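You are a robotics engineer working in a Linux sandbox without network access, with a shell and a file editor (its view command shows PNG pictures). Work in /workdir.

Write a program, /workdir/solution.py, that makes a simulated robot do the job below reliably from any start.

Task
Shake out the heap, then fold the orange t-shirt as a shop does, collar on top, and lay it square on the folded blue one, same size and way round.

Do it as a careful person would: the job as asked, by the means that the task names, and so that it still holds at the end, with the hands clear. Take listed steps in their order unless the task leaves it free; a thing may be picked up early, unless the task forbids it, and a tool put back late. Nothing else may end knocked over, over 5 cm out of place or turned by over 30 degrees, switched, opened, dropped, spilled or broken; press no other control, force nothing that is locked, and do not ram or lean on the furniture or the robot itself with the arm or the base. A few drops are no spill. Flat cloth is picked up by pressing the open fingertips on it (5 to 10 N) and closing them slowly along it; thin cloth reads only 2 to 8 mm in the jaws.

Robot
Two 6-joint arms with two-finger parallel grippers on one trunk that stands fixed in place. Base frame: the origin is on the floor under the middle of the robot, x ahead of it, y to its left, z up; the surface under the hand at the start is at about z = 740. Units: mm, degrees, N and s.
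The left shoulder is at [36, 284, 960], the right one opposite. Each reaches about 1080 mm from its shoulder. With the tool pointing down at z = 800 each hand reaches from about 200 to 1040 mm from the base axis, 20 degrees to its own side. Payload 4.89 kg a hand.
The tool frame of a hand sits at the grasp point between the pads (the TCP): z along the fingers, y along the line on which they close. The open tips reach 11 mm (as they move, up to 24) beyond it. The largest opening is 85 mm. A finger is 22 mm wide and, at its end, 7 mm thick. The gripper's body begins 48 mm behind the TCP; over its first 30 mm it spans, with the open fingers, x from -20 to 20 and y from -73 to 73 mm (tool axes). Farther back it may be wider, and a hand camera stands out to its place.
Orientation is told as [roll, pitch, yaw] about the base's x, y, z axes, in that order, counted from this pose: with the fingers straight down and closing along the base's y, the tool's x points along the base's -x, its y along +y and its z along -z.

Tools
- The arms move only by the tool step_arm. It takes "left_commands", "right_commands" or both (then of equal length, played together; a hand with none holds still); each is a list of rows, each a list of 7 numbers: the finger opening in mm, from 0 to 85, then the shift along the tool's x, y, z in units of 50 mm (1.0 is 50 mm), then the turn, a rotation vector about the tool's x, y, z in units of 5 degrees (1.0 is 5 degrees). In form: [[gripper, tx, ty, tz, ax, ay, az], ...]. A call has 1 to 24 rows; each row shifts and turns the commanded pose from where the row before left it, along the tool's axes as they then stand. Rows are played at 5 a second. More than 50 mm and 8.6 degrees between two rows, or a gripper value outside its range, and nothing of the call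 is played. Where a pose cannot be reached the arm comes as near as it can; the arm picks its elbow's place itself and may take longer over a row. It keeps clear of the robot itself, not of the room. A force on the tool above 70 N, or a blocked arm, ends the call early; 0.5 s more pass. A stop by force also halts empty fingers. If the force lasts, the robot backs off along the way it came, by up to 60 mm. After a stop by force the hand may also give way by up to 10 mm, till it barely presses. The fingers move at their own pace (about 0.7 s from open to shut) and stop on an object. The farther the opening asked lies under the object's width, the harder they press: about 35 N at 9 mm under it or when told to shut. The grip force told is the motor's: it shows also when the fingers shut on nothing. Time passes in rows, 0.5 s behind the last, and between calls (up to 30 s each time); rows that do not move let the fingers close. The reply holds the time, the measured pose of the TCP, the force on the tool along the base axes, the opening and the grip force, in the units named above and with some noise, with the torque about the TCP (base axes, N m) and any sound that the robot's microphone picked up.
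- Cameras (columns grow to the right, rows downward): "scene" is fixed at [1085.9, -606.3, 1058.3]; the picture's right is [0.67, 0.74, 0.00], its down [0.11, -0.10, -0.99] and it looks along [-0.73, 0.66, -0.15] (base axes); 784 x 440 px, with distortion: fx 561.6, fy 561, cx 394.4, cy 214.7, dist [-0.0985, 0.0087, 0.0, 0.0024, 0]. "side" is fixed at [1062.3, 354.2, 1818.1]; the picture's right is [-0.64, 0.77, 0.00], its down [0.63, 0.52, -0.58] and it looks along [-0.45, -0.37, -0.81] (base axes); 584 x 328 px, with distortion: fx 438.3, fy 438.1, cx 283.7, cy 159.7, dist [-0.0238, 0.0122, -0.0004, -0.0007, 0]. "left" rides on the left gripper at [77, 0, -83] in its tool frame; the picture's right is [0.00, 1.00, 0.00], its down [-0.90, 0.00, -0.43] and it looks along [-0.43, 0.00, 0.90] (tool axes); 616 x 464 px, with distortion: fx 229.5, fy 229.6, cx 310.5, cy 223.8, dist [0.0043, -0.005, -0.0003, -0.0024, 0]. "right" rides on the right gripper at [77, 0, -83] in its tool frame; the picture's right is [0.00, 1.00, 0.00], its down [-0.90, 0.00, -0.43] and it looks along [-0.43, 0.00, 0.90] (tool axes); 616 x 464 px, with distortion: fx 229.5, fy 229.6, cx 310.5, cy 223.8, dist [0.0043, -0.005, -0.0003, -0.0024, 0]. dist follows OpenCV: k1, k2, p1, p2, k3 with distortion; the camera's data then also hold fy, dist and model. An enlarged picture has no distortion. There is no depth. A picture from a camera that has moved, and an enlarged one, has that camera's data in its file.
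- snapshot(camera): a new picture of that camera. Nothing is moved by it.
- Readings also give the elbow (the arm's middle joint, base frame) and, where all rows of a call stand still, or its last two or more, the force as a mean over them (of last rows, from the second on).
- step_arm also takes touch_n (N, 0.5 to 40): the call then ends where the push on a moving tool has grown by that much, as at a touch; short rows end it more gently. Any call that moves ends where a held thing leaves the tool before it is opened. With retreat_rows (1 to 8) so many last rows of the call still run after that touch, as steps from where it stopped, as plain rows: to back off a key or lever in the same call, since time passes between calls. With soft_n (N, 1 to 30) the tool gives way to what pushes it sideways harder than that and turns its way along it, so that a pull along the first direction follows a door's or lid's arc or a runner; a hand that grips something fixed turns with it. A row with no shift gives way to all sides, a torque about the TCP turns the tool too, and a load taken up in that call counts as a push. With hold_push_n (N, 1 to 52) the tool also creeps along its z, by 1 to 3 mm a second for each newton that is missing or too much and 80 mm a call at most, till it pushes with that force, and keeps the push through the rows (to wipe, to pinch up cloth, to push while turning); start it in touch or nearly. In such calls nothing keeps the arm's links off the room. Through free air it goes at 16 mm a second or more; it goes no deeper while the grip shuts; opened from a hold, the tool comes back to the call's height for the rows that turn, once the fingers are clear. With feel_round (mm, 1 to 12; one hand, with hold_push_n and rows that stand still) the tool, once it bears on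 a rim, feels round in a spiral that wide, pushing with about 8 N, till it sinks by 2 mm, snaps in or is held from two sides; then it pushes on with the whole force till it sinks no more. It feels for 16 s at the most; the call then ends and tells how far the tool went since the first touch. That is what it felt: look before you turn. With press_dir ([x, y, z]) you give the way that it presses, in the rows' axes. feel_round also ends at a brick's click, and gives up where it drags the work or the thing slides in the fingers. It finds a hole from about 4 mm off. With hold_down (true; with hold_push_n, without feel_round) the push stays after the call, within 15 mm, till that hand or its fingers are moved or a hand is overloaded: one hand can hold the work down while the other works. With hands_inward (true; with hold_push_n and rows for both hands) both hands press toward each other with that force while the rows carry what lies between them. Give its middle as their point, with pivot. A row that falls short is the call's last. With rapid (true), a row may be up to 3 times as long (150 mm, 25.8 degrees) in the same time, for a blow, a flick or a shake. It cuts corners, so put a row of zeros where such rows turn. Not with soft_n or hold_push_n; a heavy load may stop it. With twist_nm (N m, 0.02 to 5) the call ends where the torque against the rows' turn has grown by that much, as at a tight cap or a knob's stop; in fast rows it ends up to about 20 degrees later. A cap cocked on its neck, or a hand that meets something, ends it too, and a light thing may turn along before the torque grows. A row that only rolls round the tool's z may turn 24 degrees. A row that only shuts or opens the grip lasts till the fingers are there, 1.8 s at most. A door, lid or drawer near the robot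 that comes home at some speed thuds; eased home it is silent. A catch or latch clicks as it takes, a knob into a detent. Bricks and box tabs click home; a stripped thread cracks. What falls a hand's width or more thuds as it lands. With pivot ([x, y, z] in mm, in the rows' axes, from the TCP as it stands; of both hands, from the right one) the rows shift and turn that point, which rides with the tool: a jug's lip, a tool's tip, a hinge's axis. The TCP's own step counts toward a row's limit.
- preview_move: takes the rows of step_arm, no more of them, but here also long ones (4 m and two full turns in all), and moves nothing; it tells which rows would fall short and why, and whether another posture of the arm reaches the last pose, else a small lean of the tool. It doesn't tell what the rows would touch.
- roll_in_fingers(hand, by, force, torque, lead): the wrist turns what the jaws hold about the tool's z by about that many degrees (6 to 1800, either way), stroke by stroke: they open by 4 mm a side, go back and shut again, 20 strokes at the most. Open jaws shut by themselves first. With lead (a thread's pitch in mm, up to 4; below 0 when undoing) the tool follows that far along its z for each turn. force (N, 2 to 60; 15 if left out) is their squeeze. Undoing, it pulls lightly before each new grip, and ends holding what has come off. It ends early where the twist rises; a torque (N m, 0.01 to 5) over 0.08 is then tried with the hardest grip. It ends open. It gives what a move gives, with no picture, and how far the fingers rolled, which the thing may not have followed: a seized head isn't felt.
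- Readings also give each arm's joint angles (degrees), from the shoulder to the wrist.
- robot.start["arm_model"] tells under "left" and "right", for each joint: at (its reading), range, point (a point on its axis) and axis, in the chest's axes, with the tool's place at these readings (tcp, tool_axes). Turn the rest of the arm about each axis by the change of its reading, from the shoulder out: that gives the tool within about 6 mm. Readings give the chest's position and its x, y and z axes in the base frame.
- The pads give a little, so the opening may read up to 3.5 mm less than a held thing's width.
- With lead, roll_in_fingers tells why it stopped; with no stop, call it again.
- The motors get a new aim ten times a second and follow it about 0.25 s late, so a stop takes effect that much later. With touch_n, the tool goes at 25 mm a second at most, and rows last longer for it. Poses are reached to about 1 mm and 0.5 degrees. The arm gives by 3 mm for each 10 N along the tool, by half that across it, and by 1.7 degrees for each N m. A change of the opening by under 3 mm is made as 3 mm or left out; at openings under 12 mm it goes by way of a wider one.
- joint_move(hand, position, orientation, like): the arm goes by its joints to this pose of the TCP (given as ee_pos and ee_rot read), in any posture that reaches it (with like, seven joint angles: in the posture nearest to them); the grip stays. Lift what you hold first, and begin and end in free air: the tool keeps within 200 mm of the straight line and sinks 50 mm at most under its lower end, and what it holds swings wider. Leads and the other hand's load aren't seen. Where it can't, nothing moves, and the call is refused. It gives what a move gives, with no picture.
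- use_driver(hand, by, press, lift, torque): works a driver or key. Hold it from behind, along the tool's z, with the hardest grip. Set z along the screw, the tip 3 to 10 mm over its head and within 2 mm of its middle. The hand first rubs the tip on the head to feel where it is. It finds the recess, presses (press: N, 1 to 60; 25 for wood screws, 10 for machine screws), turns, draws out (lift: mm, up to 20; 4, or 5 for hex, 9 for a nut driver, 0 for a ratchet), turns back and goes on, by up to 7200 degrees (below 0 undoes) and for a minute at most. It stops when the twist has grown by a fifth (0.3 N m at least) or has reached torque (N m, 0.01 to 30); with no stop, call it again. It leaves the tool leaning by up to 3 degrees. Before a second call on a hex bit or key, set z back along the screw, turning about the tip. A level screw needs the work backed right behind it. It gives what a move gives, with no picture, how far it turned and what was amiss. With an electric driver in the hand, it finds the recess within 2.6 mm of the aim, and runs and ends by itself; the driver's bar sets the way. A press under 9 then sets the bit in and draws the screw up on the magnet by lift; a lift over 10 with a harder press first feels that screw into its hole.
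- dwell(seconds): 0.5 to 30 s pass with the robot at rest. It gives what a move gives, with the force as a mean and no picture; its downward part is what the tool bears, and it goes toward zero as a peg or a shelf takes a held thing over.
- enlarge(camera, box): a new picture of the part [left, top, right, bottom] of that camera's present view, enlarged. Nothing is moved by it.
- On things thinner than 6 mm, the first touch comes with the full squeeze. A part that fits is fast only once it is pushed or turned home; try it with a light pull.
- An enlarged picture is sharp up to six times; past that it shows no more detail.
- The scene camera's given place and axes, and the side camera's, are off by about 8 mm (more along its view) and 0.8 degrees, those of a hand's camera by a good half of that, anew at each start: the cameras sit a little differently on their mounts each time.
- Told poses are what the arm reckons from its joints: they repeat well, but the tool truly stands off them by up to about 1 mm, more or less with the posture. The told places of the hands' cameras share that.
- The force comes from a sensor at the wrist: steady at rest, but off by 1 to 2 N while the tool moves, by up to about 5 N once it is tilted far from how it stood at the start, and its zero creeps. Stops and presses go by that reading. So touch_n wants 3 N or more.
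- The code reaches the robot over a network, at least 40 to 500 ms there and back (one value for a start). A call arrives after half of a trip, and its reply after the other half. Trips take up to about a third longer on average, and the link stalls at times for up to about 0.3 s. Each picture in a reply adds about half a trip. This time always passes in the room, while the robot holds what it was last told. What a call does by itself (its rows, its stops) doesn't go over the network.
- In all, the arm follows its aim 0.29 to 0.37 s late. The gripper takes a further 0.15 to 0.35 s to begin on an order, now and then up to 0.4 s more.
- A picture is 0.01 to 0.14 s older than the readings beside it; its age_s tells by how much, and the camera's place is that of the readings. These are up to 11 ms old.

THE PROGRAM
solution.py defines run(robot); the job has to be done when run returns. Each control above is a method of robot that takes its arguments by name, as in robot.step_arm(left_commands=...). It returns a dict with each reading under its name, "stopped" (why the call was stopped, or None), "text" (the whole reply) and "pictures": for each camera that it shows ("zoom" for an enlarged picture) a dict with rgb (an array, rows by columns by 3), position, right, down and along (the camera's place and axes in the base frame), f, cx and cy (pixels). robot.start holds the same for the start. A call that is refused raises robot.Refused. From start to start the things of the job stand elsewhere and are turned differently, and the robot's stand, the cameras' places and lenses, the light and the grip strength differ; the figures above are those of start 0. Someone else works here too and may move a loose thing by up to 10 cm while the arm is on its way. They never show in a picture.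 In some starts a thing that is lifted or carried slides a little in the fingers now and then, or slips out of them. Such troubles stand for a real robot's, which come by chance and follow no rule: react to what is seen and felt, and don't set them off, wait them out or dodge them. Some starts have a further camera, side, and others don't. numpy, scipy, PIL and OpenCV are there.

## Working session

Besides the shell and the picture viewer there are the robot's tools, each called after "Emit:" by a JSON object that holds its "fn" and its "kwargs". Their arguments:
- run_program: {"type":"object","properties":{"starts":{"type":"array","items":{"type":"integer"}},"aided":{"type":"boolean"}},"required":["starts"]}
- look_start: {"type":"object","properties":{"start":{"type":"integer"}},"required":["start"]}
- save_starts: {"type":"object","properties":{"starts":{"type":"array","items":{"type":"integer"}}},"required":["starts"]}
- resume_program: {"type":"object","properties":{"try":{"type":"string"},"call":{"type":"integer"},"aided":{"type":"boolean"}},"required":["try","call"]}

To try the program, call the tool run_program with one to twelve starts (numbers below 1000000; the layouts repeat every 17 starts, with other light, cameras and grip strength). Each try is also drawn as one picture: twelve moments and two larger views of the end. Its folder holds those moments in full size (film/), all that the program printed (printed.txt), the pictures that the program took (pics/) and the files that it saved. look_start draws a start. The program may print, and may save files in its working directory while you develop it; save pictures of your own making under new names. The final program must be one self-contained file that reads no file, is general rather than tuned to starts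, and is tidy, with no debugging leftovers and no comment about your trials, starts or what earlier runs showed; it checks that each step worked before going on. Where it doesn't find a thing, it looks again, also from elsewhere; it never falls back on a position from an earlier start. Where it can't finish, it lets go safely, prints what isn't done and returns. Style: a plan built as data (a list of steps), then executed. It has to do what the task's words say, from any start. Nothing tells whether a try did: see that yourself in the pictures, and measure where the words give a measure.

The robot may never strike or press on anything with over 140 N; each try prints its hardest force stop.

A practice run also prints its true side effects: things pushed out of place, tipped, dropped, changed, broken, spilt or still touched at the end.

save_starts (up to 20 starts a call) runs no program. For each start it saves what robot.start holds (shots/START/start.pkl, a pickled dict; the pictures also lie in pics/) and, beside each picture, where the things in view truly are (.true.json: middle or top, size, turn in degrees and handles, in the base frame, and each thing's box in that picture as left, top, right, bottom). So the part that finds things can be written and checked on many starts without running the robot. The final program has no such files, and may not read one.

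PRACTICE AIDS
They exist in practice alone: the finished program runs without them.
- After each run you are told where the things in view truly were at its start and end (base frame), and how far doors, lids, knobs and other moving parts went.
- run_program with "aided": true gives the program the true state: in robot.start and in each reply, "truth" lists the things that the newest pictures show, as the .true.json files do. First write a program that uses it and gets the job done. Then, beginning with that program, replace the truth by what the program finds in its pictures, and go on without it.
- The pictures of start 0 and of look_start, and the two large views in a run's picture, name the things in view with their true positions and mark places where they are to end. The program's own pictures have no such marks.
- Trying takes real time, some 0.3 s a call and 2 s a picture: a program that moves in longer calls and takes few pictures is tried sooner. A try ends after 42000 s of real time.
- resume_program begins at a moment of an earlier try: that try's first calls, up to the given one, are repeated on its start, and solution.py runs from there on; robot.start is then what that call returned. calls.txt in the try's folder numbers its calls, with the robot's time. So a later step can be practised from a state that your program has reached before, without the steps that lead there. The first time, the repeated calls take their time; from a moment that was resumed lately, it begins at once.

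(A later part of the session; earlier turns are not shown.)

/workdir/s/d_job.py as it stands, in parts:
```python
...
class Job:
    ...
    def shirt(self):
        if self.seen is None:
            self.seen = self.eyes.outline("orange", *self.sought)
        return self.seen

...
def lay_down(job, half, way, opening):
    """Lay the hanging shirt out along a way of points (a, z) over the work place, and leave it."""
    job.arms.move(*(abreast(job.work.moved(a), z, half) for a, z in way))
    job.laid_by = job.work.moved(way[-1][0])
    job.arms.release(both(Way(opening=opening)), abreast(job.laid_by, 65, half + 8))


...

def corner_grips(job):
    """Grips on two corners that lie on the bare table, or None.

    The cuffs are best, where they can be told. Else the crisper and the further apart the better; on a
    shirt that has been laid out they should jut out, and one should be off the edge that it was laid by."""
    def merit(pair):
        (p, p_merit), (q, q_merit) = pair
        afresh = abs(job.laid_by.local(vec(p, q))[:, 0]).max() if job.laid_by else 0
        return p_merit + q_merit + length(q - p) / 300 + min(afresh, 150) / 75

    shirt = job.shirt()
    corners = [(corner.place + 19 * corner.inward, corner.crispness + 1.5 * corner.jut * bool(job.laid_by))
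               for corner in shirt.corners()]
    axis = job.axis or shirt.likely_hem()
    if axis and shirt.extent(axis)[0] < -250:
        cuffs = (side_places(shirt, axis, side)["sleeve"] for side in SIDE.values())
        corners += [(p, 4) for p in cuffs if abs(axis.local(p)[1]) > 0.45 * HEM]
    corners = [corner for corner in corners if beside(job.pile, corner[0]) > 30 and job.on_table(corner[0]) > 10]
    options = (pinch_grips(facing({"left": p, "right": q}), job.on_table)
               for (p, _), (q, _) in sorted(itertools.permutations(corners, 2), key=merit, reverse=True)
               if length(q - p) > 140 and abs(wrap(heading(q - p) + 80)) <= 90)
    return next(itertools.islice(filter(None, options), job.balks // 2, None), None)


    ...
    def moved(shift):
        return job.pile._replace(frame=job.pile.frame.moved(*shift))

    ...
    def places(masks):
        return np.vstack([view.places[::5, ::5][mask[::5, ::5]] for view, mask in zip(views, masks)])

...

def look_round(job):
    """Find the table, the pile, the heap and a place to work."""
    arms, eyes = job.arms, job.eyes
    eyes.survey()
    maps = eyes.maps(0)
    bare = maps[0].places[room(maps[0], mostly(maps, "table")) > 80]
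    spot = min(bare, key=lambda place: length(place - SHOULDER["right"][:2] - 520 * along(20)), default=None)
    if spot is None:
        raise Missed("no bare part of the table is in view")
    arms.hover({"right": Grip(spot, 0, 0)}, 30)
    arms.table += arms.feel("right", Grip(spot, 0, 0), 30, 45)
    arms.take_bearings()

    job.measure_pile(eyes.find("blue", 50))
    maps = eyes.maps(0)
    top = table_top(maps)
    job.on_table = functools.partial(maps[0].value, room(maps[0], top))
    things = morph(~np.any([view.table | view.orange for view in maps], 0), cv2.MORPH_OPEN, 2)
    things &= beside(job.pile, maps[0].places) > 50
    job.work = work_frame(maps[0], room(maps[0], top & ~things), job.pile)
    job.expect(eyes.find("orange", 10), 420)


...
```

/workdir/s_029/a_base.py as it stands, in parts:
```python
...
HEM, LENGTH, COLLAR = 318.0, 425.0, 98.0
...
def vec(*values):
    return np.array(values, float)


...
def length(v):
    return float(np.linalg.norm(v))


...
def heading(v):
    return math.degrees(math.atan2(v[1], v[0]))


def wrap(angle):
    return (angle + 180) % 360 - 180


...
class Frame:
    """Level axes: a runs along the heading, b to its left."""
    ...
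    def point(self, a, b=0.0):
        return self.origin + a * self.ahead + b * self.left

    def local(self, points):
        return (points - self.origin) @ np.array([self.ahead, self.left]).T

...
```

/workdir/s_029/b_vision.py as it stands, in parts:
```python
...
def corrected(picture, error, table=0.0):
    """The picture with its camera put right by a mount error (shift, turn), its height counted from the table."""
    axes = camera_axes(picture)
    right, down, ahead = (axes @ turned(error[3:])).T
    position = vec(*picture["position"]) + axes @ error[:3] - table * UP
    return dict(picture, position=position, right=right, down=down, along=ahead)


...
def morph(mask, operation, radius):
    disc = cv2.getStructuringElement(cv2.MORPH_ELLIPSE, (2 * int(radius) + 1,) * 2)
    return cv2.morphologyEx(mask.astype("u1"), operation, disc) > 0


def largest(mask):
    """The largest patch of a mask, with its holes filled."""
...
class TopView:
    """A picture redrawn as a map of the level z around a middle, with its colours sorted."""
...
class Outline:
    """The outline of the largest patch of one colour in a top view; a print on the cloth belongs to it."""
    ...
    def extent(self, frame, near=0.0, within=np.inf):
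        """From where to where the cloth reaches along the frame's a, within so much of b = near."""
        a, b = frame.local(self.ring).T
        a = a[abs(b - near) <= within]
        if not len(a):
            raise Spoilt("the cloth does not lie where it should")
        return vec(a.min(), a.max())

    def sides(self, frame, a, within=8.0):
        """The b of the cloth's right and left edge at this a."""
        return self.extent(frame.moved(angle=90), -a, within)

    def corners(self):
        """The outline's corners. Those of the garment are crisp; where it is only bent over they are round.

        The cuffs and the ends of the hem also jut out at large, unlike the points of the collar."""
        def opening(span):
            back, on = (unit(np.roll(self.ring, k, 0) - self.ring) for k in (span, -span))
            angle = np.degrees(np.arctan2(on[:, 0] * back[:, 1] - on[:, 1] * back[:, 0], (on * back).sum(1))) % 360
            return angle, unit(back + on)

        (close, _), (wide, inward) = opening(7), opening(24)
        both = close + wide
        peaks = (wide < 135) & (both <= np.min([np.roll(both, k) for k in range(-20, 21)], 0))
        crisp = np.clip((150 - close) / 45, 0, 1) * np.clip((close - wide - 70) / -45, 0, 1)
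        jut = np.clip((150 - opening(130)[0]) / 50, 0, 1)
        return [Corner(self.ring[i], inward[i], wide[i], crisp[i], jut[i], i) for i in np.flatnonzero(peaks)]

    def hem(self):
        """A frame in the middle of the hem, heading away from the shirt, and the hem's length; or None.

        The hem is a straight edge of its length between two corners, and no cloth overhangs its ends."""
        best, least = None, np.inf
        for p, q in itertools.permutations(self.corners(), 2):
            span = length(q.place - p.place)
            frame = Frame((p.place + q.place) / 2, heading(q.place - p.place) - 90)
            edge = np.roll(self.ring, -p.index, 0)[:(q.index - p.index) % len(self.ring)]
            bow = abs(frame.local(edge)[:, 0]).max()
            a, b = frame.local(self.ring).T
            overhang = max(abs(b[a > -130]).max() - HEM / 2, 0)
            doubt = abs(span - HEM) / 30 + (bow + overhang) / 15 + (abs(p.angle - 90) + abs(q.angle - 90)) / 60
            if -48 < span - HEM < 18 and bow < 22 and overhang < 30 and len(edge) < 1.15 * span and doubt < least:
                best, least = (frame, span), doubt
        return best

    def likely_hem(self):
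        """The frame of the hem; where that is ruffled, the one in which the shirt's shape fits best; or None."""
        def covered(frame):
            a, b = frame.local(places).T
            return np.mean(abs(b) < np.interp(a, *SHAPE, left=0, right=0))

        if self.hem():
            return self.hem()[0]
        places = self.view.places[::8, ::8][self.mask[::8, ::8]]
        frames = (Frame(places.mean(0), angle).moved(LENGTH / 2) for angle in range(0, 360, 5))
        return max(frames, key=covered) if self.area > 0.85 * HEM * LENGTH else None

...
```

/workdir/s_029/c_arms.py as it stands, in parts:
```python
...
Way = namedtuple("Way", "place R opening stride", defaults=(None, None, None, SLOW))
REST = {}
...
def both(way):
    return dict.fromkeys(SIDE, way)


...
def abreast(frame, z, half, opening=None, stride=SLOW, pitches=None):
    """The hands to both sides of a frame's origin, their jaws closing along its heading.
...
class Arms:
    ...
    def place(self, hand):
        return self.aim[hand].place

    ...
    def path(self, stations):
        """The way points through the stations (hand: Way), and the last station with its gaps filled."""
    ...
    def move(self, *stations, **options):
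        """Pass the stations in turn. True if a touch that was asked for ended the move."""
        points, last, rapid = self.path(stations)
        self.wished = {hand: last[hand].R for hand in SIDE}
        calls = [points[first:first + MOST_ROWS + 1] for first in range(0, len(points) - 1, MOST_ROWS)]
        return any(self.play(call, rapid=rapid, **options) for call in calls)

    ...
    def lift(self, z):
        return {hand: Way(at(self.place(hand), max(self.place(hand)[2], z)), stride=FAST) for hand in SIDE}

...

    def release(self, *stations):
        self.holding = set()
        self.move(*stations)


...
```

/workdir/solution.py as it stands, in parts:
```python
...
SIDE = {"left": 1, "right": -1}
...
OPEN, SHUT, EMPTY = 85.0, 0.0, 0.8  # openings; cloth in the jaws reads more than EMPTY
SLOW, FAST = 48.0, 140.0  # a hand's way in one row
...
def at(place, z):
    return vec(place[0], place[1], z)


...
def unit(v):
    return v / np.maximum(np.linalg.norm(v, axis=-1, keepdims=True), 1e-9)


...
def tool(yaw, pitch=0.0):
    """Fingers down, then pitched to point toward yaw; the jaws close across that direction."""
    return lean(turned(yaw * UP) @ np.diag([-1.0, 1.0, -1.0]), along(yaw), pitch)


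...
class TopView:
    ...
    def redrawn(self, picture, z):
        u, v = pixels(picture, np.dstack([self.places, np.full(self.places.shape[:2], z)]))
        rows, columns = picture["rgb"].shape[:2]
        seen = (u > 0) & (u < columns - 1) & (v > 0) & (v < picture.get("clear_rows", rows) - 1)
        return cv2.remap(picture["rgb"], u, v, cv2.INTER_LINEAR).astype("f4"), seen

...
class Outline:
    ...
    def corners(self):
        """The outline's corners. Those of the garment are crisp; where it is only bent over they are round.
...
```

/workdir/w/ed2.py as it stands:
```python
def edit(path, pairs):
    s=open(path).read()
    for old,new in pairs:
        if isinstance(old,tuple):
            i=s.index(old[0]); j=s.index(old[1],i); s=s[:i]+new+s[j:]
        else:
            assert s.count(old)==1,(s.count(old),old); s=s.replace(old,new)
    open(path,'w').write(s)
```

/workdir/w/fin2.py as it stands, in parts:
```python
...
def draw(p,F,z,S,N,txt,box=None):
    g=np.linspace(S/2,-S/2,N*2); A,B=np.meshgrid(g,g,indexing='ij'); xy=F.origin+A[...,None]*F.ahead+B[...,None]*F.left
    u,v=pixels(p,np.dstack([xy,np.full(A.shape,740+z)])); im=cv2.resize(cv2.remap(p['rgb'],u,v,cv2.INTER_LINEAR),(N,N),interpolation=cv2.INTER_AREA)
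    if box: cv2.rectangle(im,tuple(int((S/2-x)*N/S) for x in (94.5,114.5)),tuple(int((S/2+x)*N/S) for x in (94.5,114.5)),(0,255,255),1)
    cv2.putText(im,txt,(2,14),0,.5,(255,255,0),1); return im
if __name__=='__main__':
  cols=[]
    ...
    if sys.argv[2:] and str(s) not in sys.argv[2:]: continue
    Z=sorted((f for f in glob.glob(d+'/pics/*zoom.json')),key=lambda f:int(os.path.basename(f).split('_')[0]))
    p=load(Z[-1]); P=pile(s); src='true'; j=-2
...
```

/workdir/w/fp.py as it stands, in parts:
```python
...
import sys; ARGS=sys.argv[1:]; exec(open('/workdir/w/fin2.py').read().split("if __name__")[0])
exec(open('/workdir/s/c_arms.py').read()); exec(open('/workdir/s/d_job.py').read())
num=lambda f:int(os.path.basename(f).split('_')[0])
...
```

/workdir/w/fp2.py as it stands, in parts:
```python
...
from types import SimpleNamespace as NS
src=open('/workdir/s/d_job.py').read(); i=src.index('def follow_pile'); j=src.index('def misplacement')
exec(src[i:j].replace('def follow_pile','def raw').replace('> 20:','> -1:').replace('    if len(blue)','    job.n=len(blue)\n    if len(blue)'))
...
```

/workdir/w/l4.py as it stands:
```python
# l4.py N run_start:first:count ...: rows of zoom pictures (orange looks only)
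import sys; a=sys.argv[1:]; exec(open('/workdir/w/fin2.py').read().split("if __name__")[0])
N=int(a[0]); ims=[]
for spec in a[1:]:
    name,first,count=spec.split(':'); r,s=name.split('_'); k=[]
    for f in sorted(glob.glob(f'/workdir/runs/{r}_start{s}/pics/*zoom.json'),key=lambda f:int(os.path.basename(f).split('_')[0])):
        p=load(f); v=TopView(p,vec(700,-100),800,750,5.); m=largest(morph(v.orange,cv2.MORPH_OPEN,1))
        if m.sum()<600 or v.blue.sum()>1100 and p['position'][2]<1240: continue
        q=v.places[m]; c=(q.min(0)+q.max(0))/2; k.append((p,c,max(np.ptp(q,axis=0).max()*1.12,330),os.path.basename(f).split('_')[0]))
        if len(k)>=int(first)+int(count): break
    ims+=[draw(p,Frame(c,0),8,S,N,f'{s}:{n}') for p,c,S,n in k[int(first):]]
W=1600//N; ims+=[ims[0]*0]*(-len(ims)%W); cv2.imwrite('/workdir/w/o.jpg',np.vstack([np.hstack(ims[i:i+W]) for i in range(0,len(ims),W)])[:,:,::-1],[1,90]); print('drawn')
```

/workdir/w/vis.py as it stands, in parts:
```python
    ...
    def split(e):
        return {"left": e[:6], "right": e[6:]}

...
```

View /workdir/w/o.jpg

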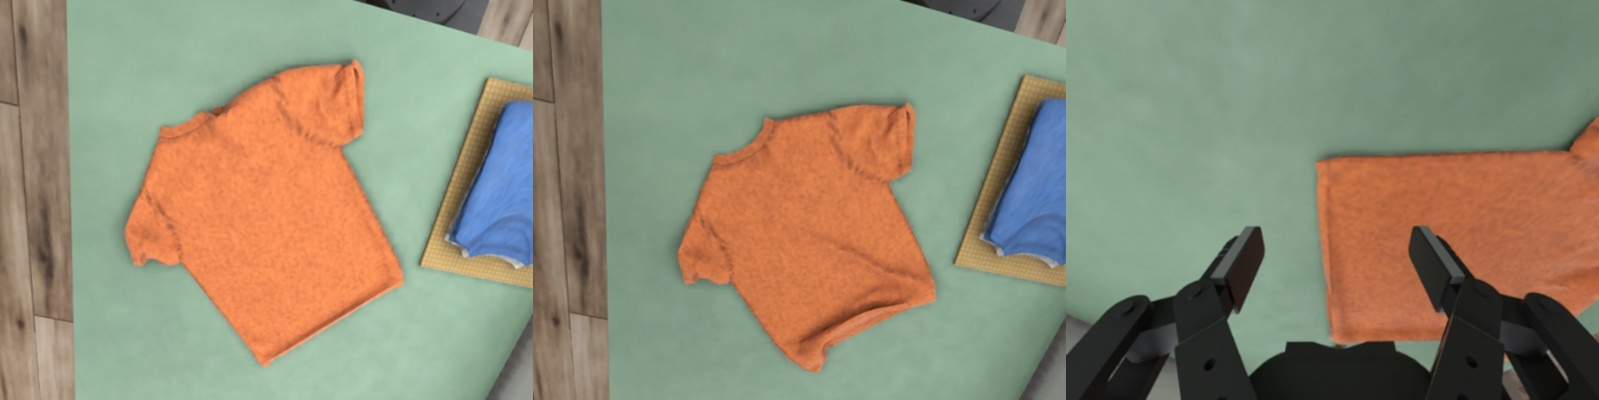

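```bash
cd /workdir; python - <<'P'
exec(open('/workdir/w/ed2.py').read())
edit('/workdir/s/c_arms.py',[('''    def release(self, *stations):
        self.holding = set()
        self.move(*stations)
''','''    def apart(self, by, stride=SLOW):
        """A station with each hand so much further from the other one."""
        step = by * unit(at(self.place("left") - self.place("right"), 0))
        return {hand: Way(self.place(hand) + side * step, stride=stride) for hand, side in SIDE.items()}

    def release(self, *stations):
        """Let go on the way through the stations.

        Cloth that is taut between two hands may cling to their open fingers: that is felt for, and given slack."""
        held, self.holding = self.holding, set()
        self.move(*stations)
        if len(held) == 2:
            self.move(self.lift(170))
            slack, taut = self.apart(-12), self.apart(45, stride=10)
            for _ in range(3):
                if not self.move(taut, touch_n=6):
                    break
                self.move(slack, both(Way(opening=OPEN)), REST)
''')])
edit('/workdir/s/d_job.py',[('abreast(job.laid_by, 65, half + 8))','abreast(job.laid_by, 65, half - 5))')])
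P
./mk.sh; awk 'length>120{print FILENAME": "FNR": "length}' solution.py
cat > w/rp.py <<'P'
# replay a try offline: the saved pictures in order, an ideal robot
import sys,glob,pickle,json,os
def load(f):
    import cv2
    p=json.load(open(f)); p['rgb']=cv2.imread(f[:-4]+'png')[:,:,::-1].copy(); return p
num=lambda f:int(os.path.basename(f).split('_')[0])
class End(BaseException): pass
def setup(name,src='/workdir/solution.py'):
    G={}; exec(compile(open(src).read(),'solution.py','exec'),G); np=G['np']; Rotation=G['Rotation']; tool=G['tool']; SIDE=G['SIDE']
    r,s=name.split('_'); s=int(s); d=f'/workdir/runs/{r}_start{s}'
    fs=[f for f in sorted(glob.glob(d+'/pics/*.json'),key=num) if f.endswith(('left.json','right.json','zoom.json'))]
    st=dict(pickle.load(open(f'/workdir/shots/{s%17}/start.pkl','rb'))); st['pictures']={h:load(f'{d}/pics/000_{h}.json') for h in SIDE}
    cache=f'/workdir/w/err_{name}.pkl'; me=G['mount_errors']
    def errs(shots):
        if not os.path.exists(cache): pickle.dump(me(shots),open(cache,'wb'))
        return pickle.load(open(cache,'rb'))
    G['mount_errors']=errs
    class R:
        start=st
        class Refused(Exception): pass
        def __init__(s):
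            s.r=dict(st); s.t=0; s.q=[f for f in fs if num(f)>0]; s.log=[]; s.last=None
            s.p={h:(np.array(st[h+'_ee_pos']),Rotation.from_euler('xyz',st[h+'_ee_rot'],degrees=True).as_matrix()@tool(0)) for h in SIDE}
        def step_arm(s,rapid=False,touch_n=None,**kw):
            n=len(kw['left_commands']); assert 0<n<=24; stop=None; T=[]
            for i in range(n):
                for h in s.p:
                    r=np.array(kw[h+'_commands'][i]); p,Q=s.p[h]; k=3 if rapid else 1
                    assert np.linalg.norm(r[1:4])<=k and np.linalg.norm(r[4:])*5<=8.6*k,r
                    s.p[h]=(p+Q@r[1:4]*50,Q@G['turned'](r[4:]*5)); s.r[h+'_grip_width']=max(r[0],3.)
                tp={h:(p+24*Q[:,2]-740*G['UP'],Q) for h,(p,Q) in s.p.items()}; T.append(tp); s.t+=.2
                if touch_n==6 and min(tp[h][0][2] for h in tp)<-1 or touch_n==3.5 and G['length'](tp['left'][0]-tp['right'][0])>430: stop='touch'; break
            s.t+=.7; s.log.append((touch_n,T))
            for h,(p,Q) in s.p.items():
                s.r[h+'_ee_pos']=p.tolist(); s.r[h+'_ee_rot']=Rotation.from_matrix(Q@tool(0)).as_euler('xyz',degrees=True).tolist()
            s.r.update(time_s=round(s.t,1),stopped=stop,text=''); return dict(s.r)
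        def pic(s,kind):
            while s.q and not s.q[0].endswith(kind+'.json'):
                if kind!='zoom': return dict(st['pictures'][kind],position=[5000,0,0])
                s.q.pop(0)
            if not s.q: raise End
            s.last=s.q.pop(0); return load(s.last)
        def snapshot(s,camera): return {'pictures':{camera:s.pic(camera)}}
        def enlarge(s,camera,box): return {'pictures':{'zoom':s.pic('zoom')}}
    return G,R()
P
cat > w/heap2.py <<'P'
import sys; NAMES=sys.argv[1:]; exec(open('/workdir/w/rp.py').read())
import cv2,numpy as np
from multiprocessing import Pool
def one(name):
    G,rob=setup(name); job=G['Job'](rob); G['look_round'](job); sh=job.shirt(); g=G['corner_grips'](job); v=sh.view
    im=v.redrawn(v.picture,v.z)[0].astype('u1'); out=name
    for c in sh.corners():
        cv2.circle(im,tuple((c.place-v.corner).astype(int).tolist()),int(3+6*c.crispness),(0,0,255),1); out+=f' [{c.angle:.0f} {c.crispness:.2f}]'
    for h,gr in g.items(): cv2.drawMarker(im,tuple((gr.place-v.corner).astype(int).tolist()),(255,255,255),0,12,2)
    m=(sh.middle-v.corner).astype(int); im=np.ascontiguousarray(np.rot90(im[m[1]-150:m[1]+150,m[0]-150:m[0]+150][::-1])); im=cv2.resize(im,(266,266),interpolation=cv2.INTER_AREA); cv2.putText(im,name,(2,14),0,.5,(255,255,0),1)
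    return im,out+f" span {np.linalg.norm(g['left'].place-g['right'].place):.0f} "+str({h:(round(x.yaw),x.pitch) for h,x in g.items()})
with Pool(6) as P: res=P.map(one,NAMES)
for _,o in res: print(o)
ims=[r[0] for r in res]; ims+=[ims[0]*0]*(-len(ims)%6); cv2.imwrite('/workdir/w/o.jpg',np.vstack([np.hstack(ims[i:i+6]) for i in range(0,len(ims),6)])[:,:,::-1],[1,90]); print('drawn')
P
OMP_NUM_THREADS=1 python w/heap2.py 028_{340..351} 029_{352..363}
```

```text
028_340 [132 0.03] [106 0.58] [103 0.10] [123 0.00] [116 0.00] [99 0.83] span 215 {'left': (-105, 0.0), 'right': (75, 0.0)}
028_341 [133 0.59] [132 0.00] [108 0.55] [104 0.00] [119 0.02] [117 0.00] [99 0.84] span 211 {'left': (-98, 0.0), 'right': (82, 0.0)}
028_342 [104 0.67] [103 0.41] [125 0.00] [120 0.00] [101 0.82] span 213 {'left': (-66, 0.0), 'right': (114, 0.0)}
028_343 [101 0.74] [105 0.60] [97 0.23] [126 0.00] [121 0.00] span 214 {'left': (-65, 0.0), 'right': (115, 0.0)}
028_344 [101 0.75] [120 0.81] [106 0.65] [100 0.18] [126 0.00] [122 0.00] span 202 {'left': (-35, 0.0), 'right': (145, 0.0)}
028_345 [129 0.62] [107 0.55] [104 0.02] [123 0.00] [115 0.00] [101 0.82] span 212 {'left': (-96, 0.0), 'right': (84, 0.0)}
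028_346 [134 0.52] [131 0.00] [108 0.55] [107 0.09] [120 0.00] [114 0.00] [98 0.90] span 213 {'left': (-113, 0.0), 'right': (67, 0.0)}
028_347 [134 0.54] [133 0.00] [107 0.46] [103 0.06] [123 0.06] [116 0.00] [98 0.89] span 213 {'left': (-106, 0.0), 'right': (74, 0.0)}
028_348 [129 0.55] [133 0.00] [104 0.68] [105 0.15] [122 0.00] [117 0.10] [100 0.70] span 215 {'left': (-86, 0.0), 'right': (94, 0.0)}
028_349 [127 0.59] [134 0.00] [105 0.72] [106 0.20] [124 0.01] [116 0.17] [102 0.78] span 214 {'left': (-80, 0.0), 'right': (100, 0.0)}
028_350 [101 0.74] [104 0.69] [101 0.21] [125 0.00] [119 0.06] span 212 {'left': (-70, 0.0), 'right': (110, 0.0)}
028_351 [132 0.00] [104 0.68] [99 0.25] [125 0.00] [119 0.09] [101 0.77] span 217 {'left': (-61, 0.0), 'right': (119, 0.0)}
029_352 [131 0.08] [105 0.62] [104 0.11] [120 0.05] [117 0.04] [98 0.89] span 213 {'left': (-111, 0.0), 'right': (69, 0.0)}
029_353 [101 0.69] [133 0.00] [103 0.68] [103 0.32] [128 0.00] [122 0.12] span 213 {'left': (-74, 0.0), 'right': (106, 0.0)}
029_354 [102 0.67] [133 0.00] [106 0.47] [103 0.22] [125 0.01] [121 0.20] span 212 {'left': (-74, 0.0), 'right': (106, 0.0)}
029_355 [100 0.76] [134 0.00] [105 0.64] [101 0.16] [126 0.00] [122 0.01] span 213 {'left': (-48, 0.0), 'right': (132, 0.0)}
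029_356 [115 0.70] [106 0.57] [103 0.17] [125 0.00] [123 0.00] [101 0.89] span 215 {'left': (-100, 0.0), 'right': (80, 0.0)}
029_357 [130 0.00] [104 0.63] [102 0.07] [122 0.00] [117 0.00] [99 0.83] span 211 {'left': (-105, 0.0), 'right': (75, 0.0)}
029_358 [133 0.64] [132 0.03] [105 0.70] [104 0.16] [118 0.00] [113 0.04] [99 0.80] span 211 {'left': (-98, 0.0), 'right': (82, 0.0)}
029_359 [99 0.80] [135 0.00] [102 0.73] [99 0.19] [127 0.00] [120 0.13] span 216 {'left': (-67, 0.0), 'right': (113, 0.0)}
029_360 [100 0.79] [134 0.08] [105 0.69] [99 0.24] [125 0.00] [120 0.03] span 217 {'left': (-65, 0.0), 'right': (115, 0.0)}
029_361 [100 0.76] [124 0.59] [104 0.64] [104 0.12] [127 0.00] [120 0.13] span 213 {'left': (-52, 0.0), 'right': (128, 0.0)}
029_362 [128 0.71] [133 0.04] [107 0.57] [107 0.07] [128 0.04] [116 0.00] [99 0.86] span 213 {'left': (-96, 0.0), 'right': (84, 0.0)}
029_363 [133 0.07] [104 0.68] [105 0.22] [124 0.11] [114 0.15] [97 0.84] span 212 {'left': (-113, 0.0), 'right': (67, 0.0)}
drawn
```

View /workdir/w/o.jpg

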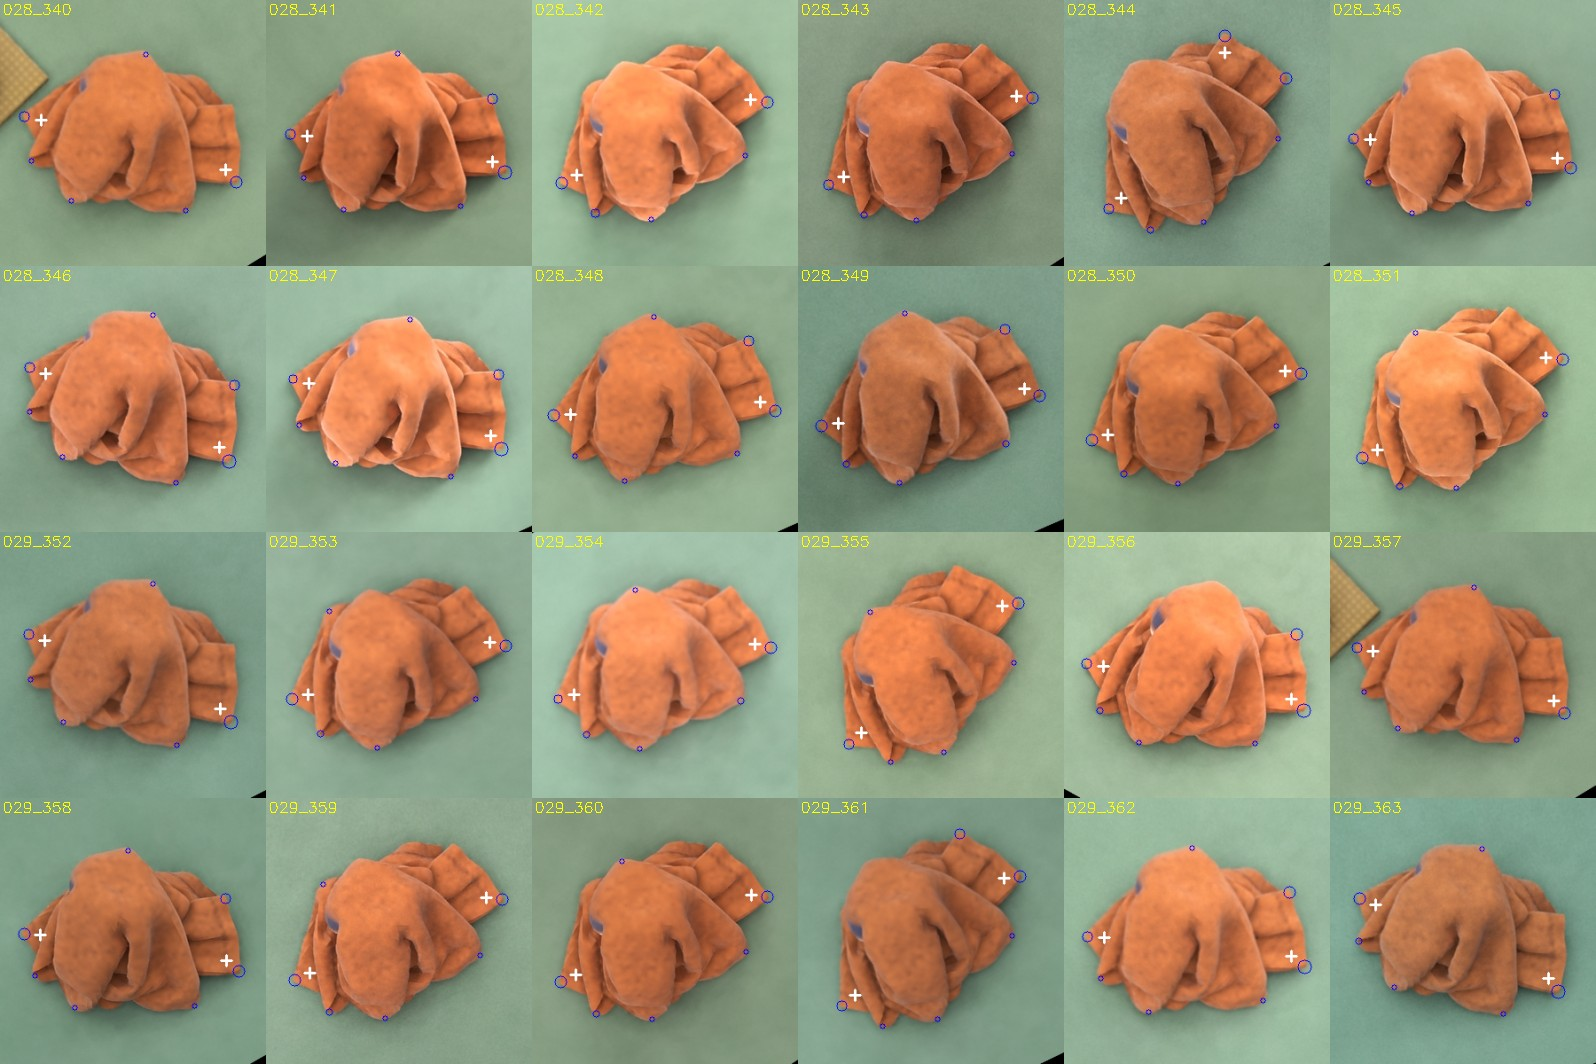

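```bash
cd /workdir; cat > w/hem5.py <<'P'
import sys; NAMES=sys.argv[1:]; exec(open('/workdir/w/rp.py').read())
import cv2,numpy as np,itertools
from multiprocessing import Pool
def one(name):
    G,rob=setup(name); job=G['Job'](rob); G['look_round'](job); globals().update({k:G[k] for k in ('Frame','length','heading','HEM')})
    try: G['shake_out'](job); out='ok  '
    except G['Spoilt'] as e: out='FAIL'
    sh=job.shirt(); best=None
    for p,q in itertools.permutations(sh.corners(),2):
        span=length(q.place-p.place); fr=Frame((p.place+q.place)/2,heading(q.place-p.place)-90)
        edge=np.roll(sh.ring,-p.index,0)[:(q.index-p.index)%len(sh.ring)]; bow=abs(fr.local(edge)[:,0]).max(); a,b=fr.local(sh.ring).T
        ov=max(abs(b[a>-130]).max()-HEM/2,0); d=abs(span-HEM)/30+(bow+ov)/15+(abs(p.angle-90)+abs(q.angle-90))/60
        if best is None or d<best[0]: best=(d,f'doubt {d:.2f} span {span:.0f} bow {bow:.0f} overhang {ov:.0f} len {len(edge)/span:.2f} angles {p.angle:.0f} {q.angle:.0f} ext {sh.extent(fr).round()}')
    return f'{name} {out} {best[1]}'
with Pool(6) as P:
    for o in P.map(one,NAMES): print(o)
P
OMP_NUM_THREADS=1 python w/hem5.py 028_{340..351} 029_{352..363}; python w/l4.py 200 029_352:1:40
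```

```text
028_340 ok   doubt 2.43 span 308 bow 11 overhang 12 len 1.02 angles 102 115 ext [-299.    4.]
028_341 ok   doubt 2.03 span 320 bow 10 overhang 10 len 1.02 angles 97 121 ext [-289.   10.]
028_342 ok   doubt 2.95 span 306 bow 10 overhang 15 len 1.01 angles 99 135 ext [-293.   10.]
028_343 ok   doubt 2.25 span 309 bow 10 overhang 13 len 1.02 angles 96 109 ext [-295.   10.]
028_344 FAIL doubt 2.70 span 302 bow 25 overhang 0 len 1.03 angles 113 98 ext [-326.   25.]
028_345 ok   doubt 2.31 span 318 bow 12 overhang 12 len 1.01 angles 102 117 ext [-285.   12.]
028_346 ok   doubt 2.44 span 323 bow 11 overhang 12 len 1.02 angles 97 126 ext [-292.   11.]
028_347 ok   doubt 2.67 span 311 bow 10 overhang 15 len 1.01 angles 96 128 ext [-292.   10.]
028_348 ok   doubt 2.30 span 323 bow 12 overhang 11 len 1.02 angles 97 120 ext [-288.   12.]
028_349 ok   doubt 1.99 span 308 bow 8 overhang 10 len 1.01 angles 100 105 ext [-297.    8.]
028_350 ok   doubt 1.67 span 311 bow 9 overhang 8 len 1.01 angles 100 99 ext [-296.    9.]
028_351 ok   doubt 2.83 span 303 bow 13 overhang 9 len 1.01 angles 100 131 ext [-282.   13.]
029_352 ok   doubt 3.18 span 298 bow 6 overhang 17 len 1.01 angles 103 135 ext [-293.    6.]
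029_353 ok   doubt 2.87 span 291 bow 9 overhang 9 len 1.01 angles 102 126 ext [-282.    9.]
029_354 ok   doubt 2.55 span 298 bow 12 overhang 5 len 1.01 angles 106 118 ext [-288.   12.]
029_355 ok   doubt 2.04 span 321 bow 11 overhang 11 len 1.01 angles 99 110 ext [-286.   11.]
029_356 ok   doubt 1.54 span 307 bow 10 overhang 2 len 1.01 angles 109 94 ext [-333.   10.]
029_357 ok   doubt 1.79 span 310 bow 8 overhang 6 len 1.01 angles 101 111 ext [-293.    8.]
029_358 ok   doubt 2.15 span 304 bow 11 overhang 3 len 1.01 angles 105 122 ext [-273.   11.]
029_359 ok   doubt 2.52 span 324 bow 12 overhang 15 len 1.01 angles 97 114 ext [-311.   12.]
029_360 ok   doubt 2.70 span 323 bow 15 overhang 11 len 1.02 angles 105 124 ext [-291.   15.]
029_361 ok   doubt 1.56 span 319 bow 7 overhang 10 len 1.01 angles 99 104 ext [-288.    7.]
029_362 ok   doubt 1.85 span 305 bow 8 overhang 9 len 1.01 angles 98 100 ext [-297.    8.]
029_363 ok   doubt 1.53 span 310 bow 7 overhang 7 len 1.01 angles 96 103 ext [-292.    7.]
drawn
```

View /workdir/w/o.jpg

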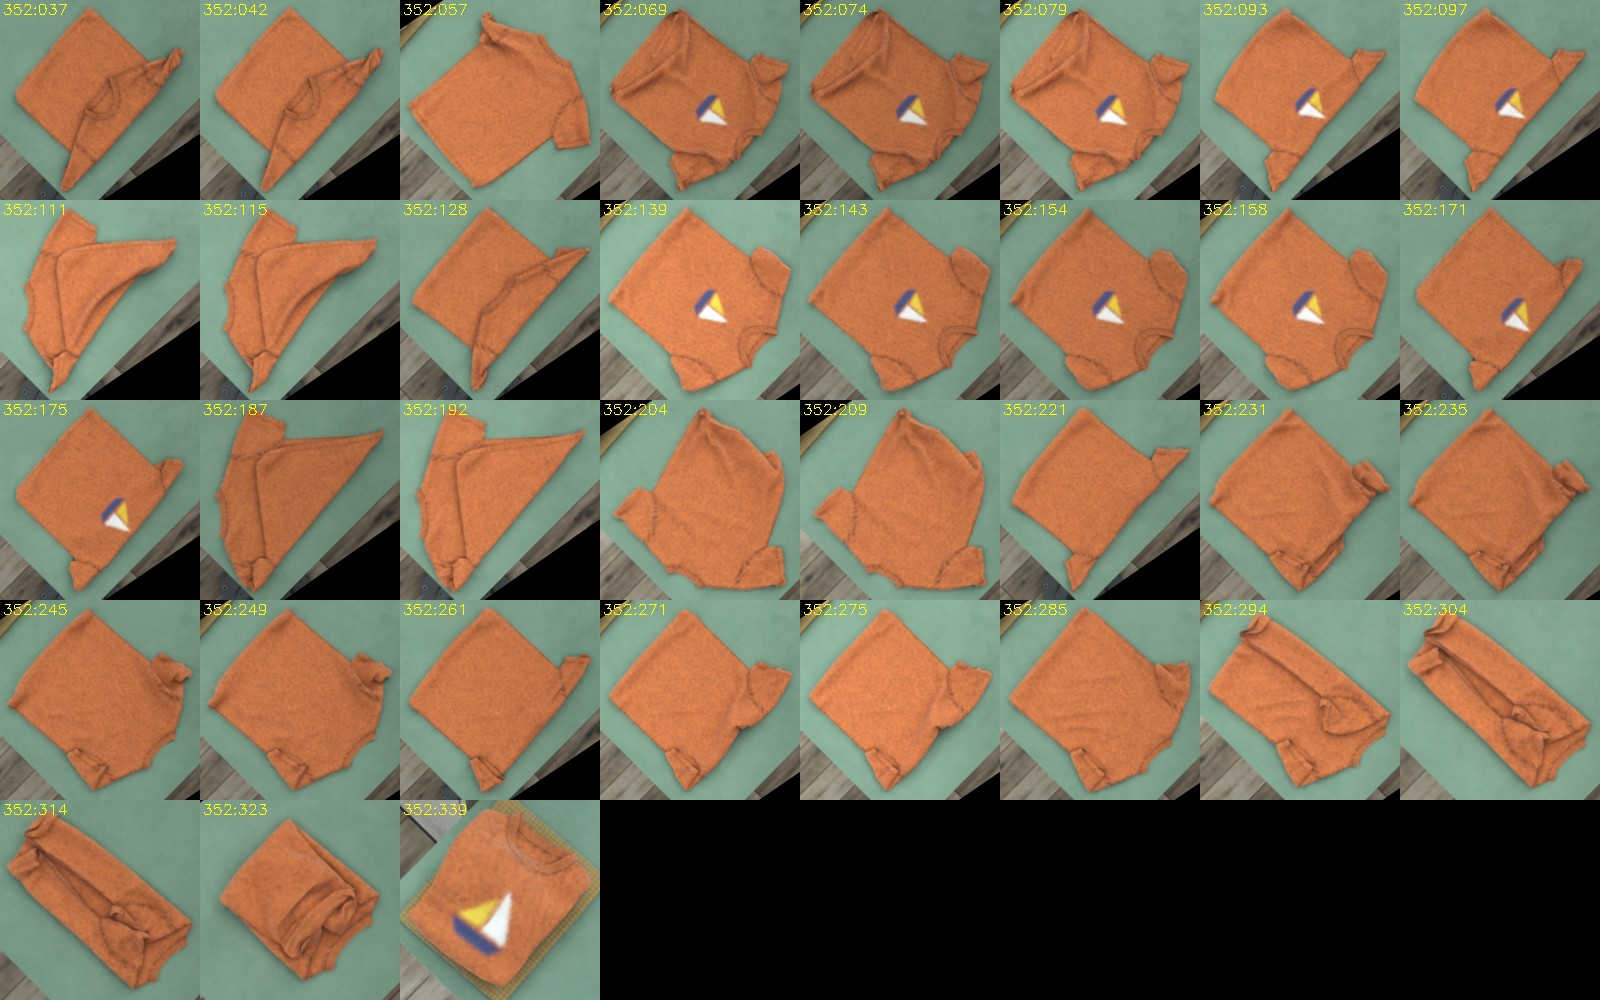

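```bash
cd /workdir; cat > w/hem6.py <<'P'
# all orange looks of 026, 027, 028, 029: old and new hem rule
import sys,itertools; exec(open('/workdir/w/fin2.py').read().split("if __name__")[0])
from multiprocessing import Pool
num=lambda f:int(os.path.basename(f).split('_')[0])
def hem(self,blunt,B,OV):
    s=open('/workdir/s_029/b_vision.py').read(); i=s.index('    def corners(self)'); j=s.index('    def likely_hem')
    code='class O(Outline):\n'+s[i:j].replace('wide < 135',f'wide < {blunt}').replace('bow < 22 and overhang < 30',f'bow < {B} and overhang < {OV}').replace('return best','return best and (*best,least)')
    key=(blunt,B,OV)
    if key not in C: L={}; exec(code,globals(),L); C[key]=L['O']
    o=object.__new__(C[key]); o.__dict__=self.__dict__; return o.hem()
C={}
def one(f):
    p=load(f); v=TopView(p,vec(700,-100),800,750,5.); m=largest(morph(v.orange,cv2.MORPH_OPEN,1))
    if m.sum()<2600 or p['position'][2]<1300: return None
    q=v.places[m]; c=(q.min(0)+q.max(0))/2; v=TopView(p,c,384,743); o=Outline(v,v.orange)
    old,new=hem(o,135,22,30),hem(o,150,30,30)
    if bool(old)==bool(new) and (not old or length(old[0].origin-new[0].origin)<8): return (bool(old),None)
    im=v.redrawn(p,743)[0].astype('u1')
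    for h,col in ((old,(0,0,255)),(new,(255,255,255))):
        if h: cv2.line(im,*[tuple((h[0].point(0,s*h[1]/2)-v.corner).astype(int).tolist()) for s in (1,-1)],col,4)
    im=np.ascontiguousarray(np.rot90(im[84:684,84:684][::-1])); im=cv2.resize(im,(200,200),interpolation=cv2.INTER_AREA)
    cv2.putText(im,f.split('/')[3].replace('start','')[1:]+':'+str(num(f))+(f' {new[2]:.1f}' if new else ''),(2,14),0,.45,(255,255,0),1); return (bool(old),im)
fs=[]
for d in sorted(glob.glob('/workdir/runs/02[6789]_*')):
    F=sorted(glob.glob(d+'/pics/*zoom.json'),key=num); fs+=[f for k,f in enumerate(F) if k==0 or num(f)-num(F[k-1])>6]
with Pool(8) as P: R=[r for r in P.map(one,fs) if r]
ims=[r[1] for r in R if r[1] is not None]; print(len(R),'looks',sum(r[0] for r in R),'old hems',len(ims),'changed')
ims=ims[:48]; ims+=[ims[0]*0]*(-len(ims)%8); cv2.imwrite('/workdir/w/o.jpg',np.vstack([np.hstack(ims[i:i+8]) for i in range(0,len(ims),8)])[:,:,::-1],[1,90]); print('drawn')
P
OMP_NUM_THREADS=1 python w/hem6.py; python - <<'P'
exec(open('/workdir/w/fin2.py').read().split("if __name__")[0])
E=pickle.load(open('/workdir/w/err_029_352.pkl','rb'))
for n in (139,154,245,285):
    p=corrected(load(f'/workdir/runs/029_start352/pics/{n}_zoom.json'),E['right'],740.); v=TopView(p,vec(700,-100),500,3); o=Outline(v,v.orange)
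    h=o.hem()
    if not h: print(n,'no hem'); continue
    ax=h[0]; top=o.extent(ax)[0]
    print(n,'span',round(h[1]),'top',round(top),[[abs(o.sides(ax,a)).round().tolist() for a in st] for st in ((-25,-100,-170),(top+110,top+160),(top+55,))],'dip',round(o.extent(ax,0,10)[0]-top))
P
```

```text
350 looks 218 old hems 16 changed
drawn
139 span 318 top -394 [[[158.0, 159.0], [159.0, 161.0], [160.0, 161.0]], [[207.0, 210.0], [207.0, 186.0]], [[166.0, 178.0]]] dip 14
154 span 319 top -392 [[[158.0, 160.0], [155.0, 166.0], [153.0, 169.0]], [[198.0, 212.0], [203.0, 201.0]], [[168.0, 183.0]]] dip 11
245 span 323 top -385 [[[161.0, 160.0], [159.0, 160.0], [159.0, 162.0]], [[208.0, 184.0], [197.0, 174.0]], [[156.0, 167.0]]] dip 11
285 span 309 top -407 [[[162.0, 160.0], [161.0, 163.0], [158.0, 164.0]], [[215.0, 208.0], [167.0, 185.0]], [[177.0, 172.0]]] dip 5
```

View /workdir/w/o.jpg

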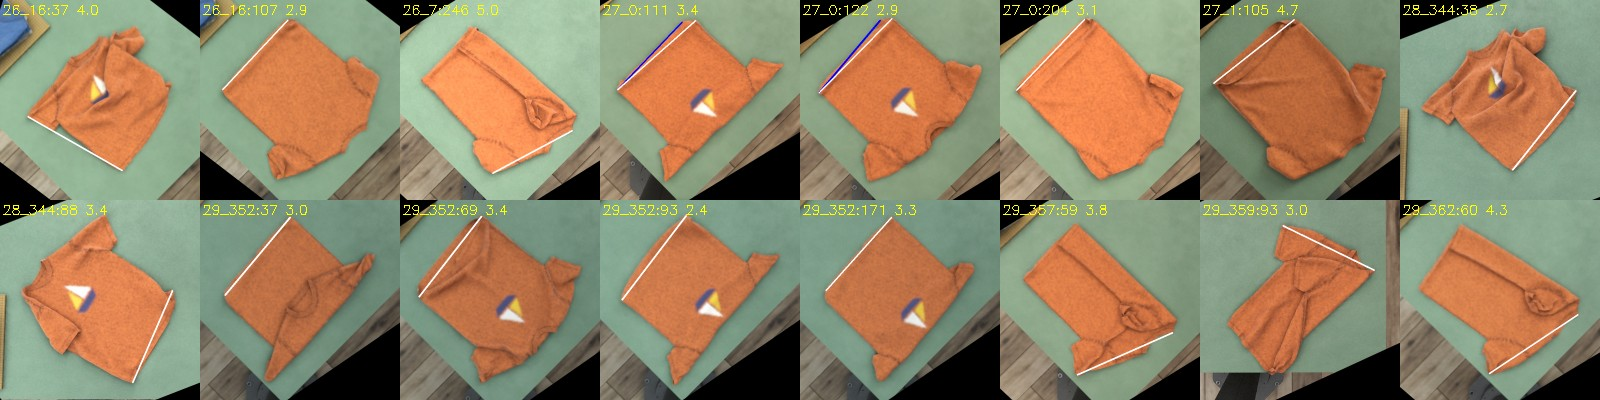

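```bash
cd /workdir; cat > w/flat2.py <<'P'
# every look that follows a spread: flatness figures
import sys,itertools; exec(open('/workdir/w/fin2.py').read().split("if __name__")[0])
from multiprocessing import Pool
num=lambda f:int(os.path.basename(f).split('_')[0])
def one(f):
    p=load(f); v=TopView(p,vec(700,-100),800,750,5.); m=largest(morph(v.orange,cv2.MORPH_OPEN,1))
    if m.sum()<4400 or p['position'][2]<1300: return None
    q=v.places[m]; c=(q.min(0)+q.max(0))/2; v=TopView(p,c,384,743); o=Outline(v,v.orange); h=o.hem()
    if not h or abs(wrap(h[0].heading-45))>30: return None
    ax=h[0]; top=o.extent(ax)[0]
    if top>-365: return None
    body,arms,sh=(abs(vec(*(o.sides(ax,a) for a in st))) for st in ((-25,-100,-170),(top+110,top+160),(top+55,)))
    dip=o.extent(ax,0,10)[0]-top
    why=[n for n,bad in (('len',not LENGTH-25<-top<LENGTH+20),('body',abs(body-HEM/2).max()>=15),('arms',arms.min()<=HEM/2-15),('sh',sh.min()<=.36*HEM),('dip',dip<=3)) if bad]
    if arms.min()<110: return None
    nm=f.split('/')[3].replace('start','')[1:]+':'+str(num(f))
    im=draw(p,ax.moved(-200,angle=180),3,540,200,nm); cv2.putText(im,f"{-top:.0f} b{abs(body-HEM/2).max():.0f} "+' '.join(why),(2,194),0,.45,(255,255,255),1)
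    return nm,-top,why,o.print_area>1200,im
fs=[]
for d in sorted(glob.glob('/workdir/runs/02[6789]_*')):
    F=sorted(glob.glob(d+'/pics/*zoom.json'),key=num); fs+=[f for k,f in enumerate(F) if k==0 or num(f)-num(F[k-1])>6]
with Pool(8) as P: R=[r for r in P.map(one,fs) if r]
for up in (0,1):
    print('face up',up,'ok',sorted(round(r[1]) for r in R if not r[2] and r[3]==up)); print('   bad',[(round(r[1]),*r[2]) for r in R if r[2] and r[3]==up])
ims=[r[4] for r in R if r[2]][:40]; ims+=[ims[0]*0]*(-len(ims)%8); cv2.imwrite('/workdir/w/o2.jpg',np.vstack([np.hstack(ims[i:i+8]) for i in range(0,len(ims),8)])[:,:,::-1],[1,90]); print('drawn')
P
OMP_NUM_THREADS=1 python w/flat2.py
```

```text
face up 0 ok [403, 403, 404, 405, 407, 415, 415, 416, 416, 416, 416, 417, 417, 417, 418, 418, 418, 419, 419, 419, 419, 419, 421, 422, 422, 422, 423, 423, 425, 425, 425, 425, 425, 426, 426, 427, 427, 428, 428, 428, 428, 428, 428, 429, 429, 429, 429, 430, 430, 432, 433, 433, 434, 434, 434, 434, 435, 437]
   bad [(409, 'body', 'arms'), (413, 'body'), (418, 'body'), (416, 'body'), (412, 'body'), (415, 'body'), (399, 'len'), (368, 'len', 'dip'), (409, 'body', 'dip'), (416, 'body', 'dip'), (392, 'len'), (395, 'len'), (413, 'dip'), (385, 'len'), (383, 'len'), (368, 'len'), (425, 'sh'), (411, 'body', 'arms', 'dip'), (427, 'body'), (416, 'body', 'arms', 'dip'), (382, 'len'), (405, 'dip'), (396, 'len'), (422, 'body'), (402, 'arms')]
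face up 1 ok [403, 406, 407, 412, 413, 415, 416, 417, 419, 424, 425, 425, 425, 429]
   bad [(403, 'body'), (409, 'body'), (369, 'len', 'body'), (384, 'len'), (397, 'len', 'body'), (392, 'len'), (418, 'body'), (392, 'len'), (389, 'len'), (379, 'len', 'body', 'dip'), (379, 'len', 'body', 'dip'), (399, 'len')]
drawn
```

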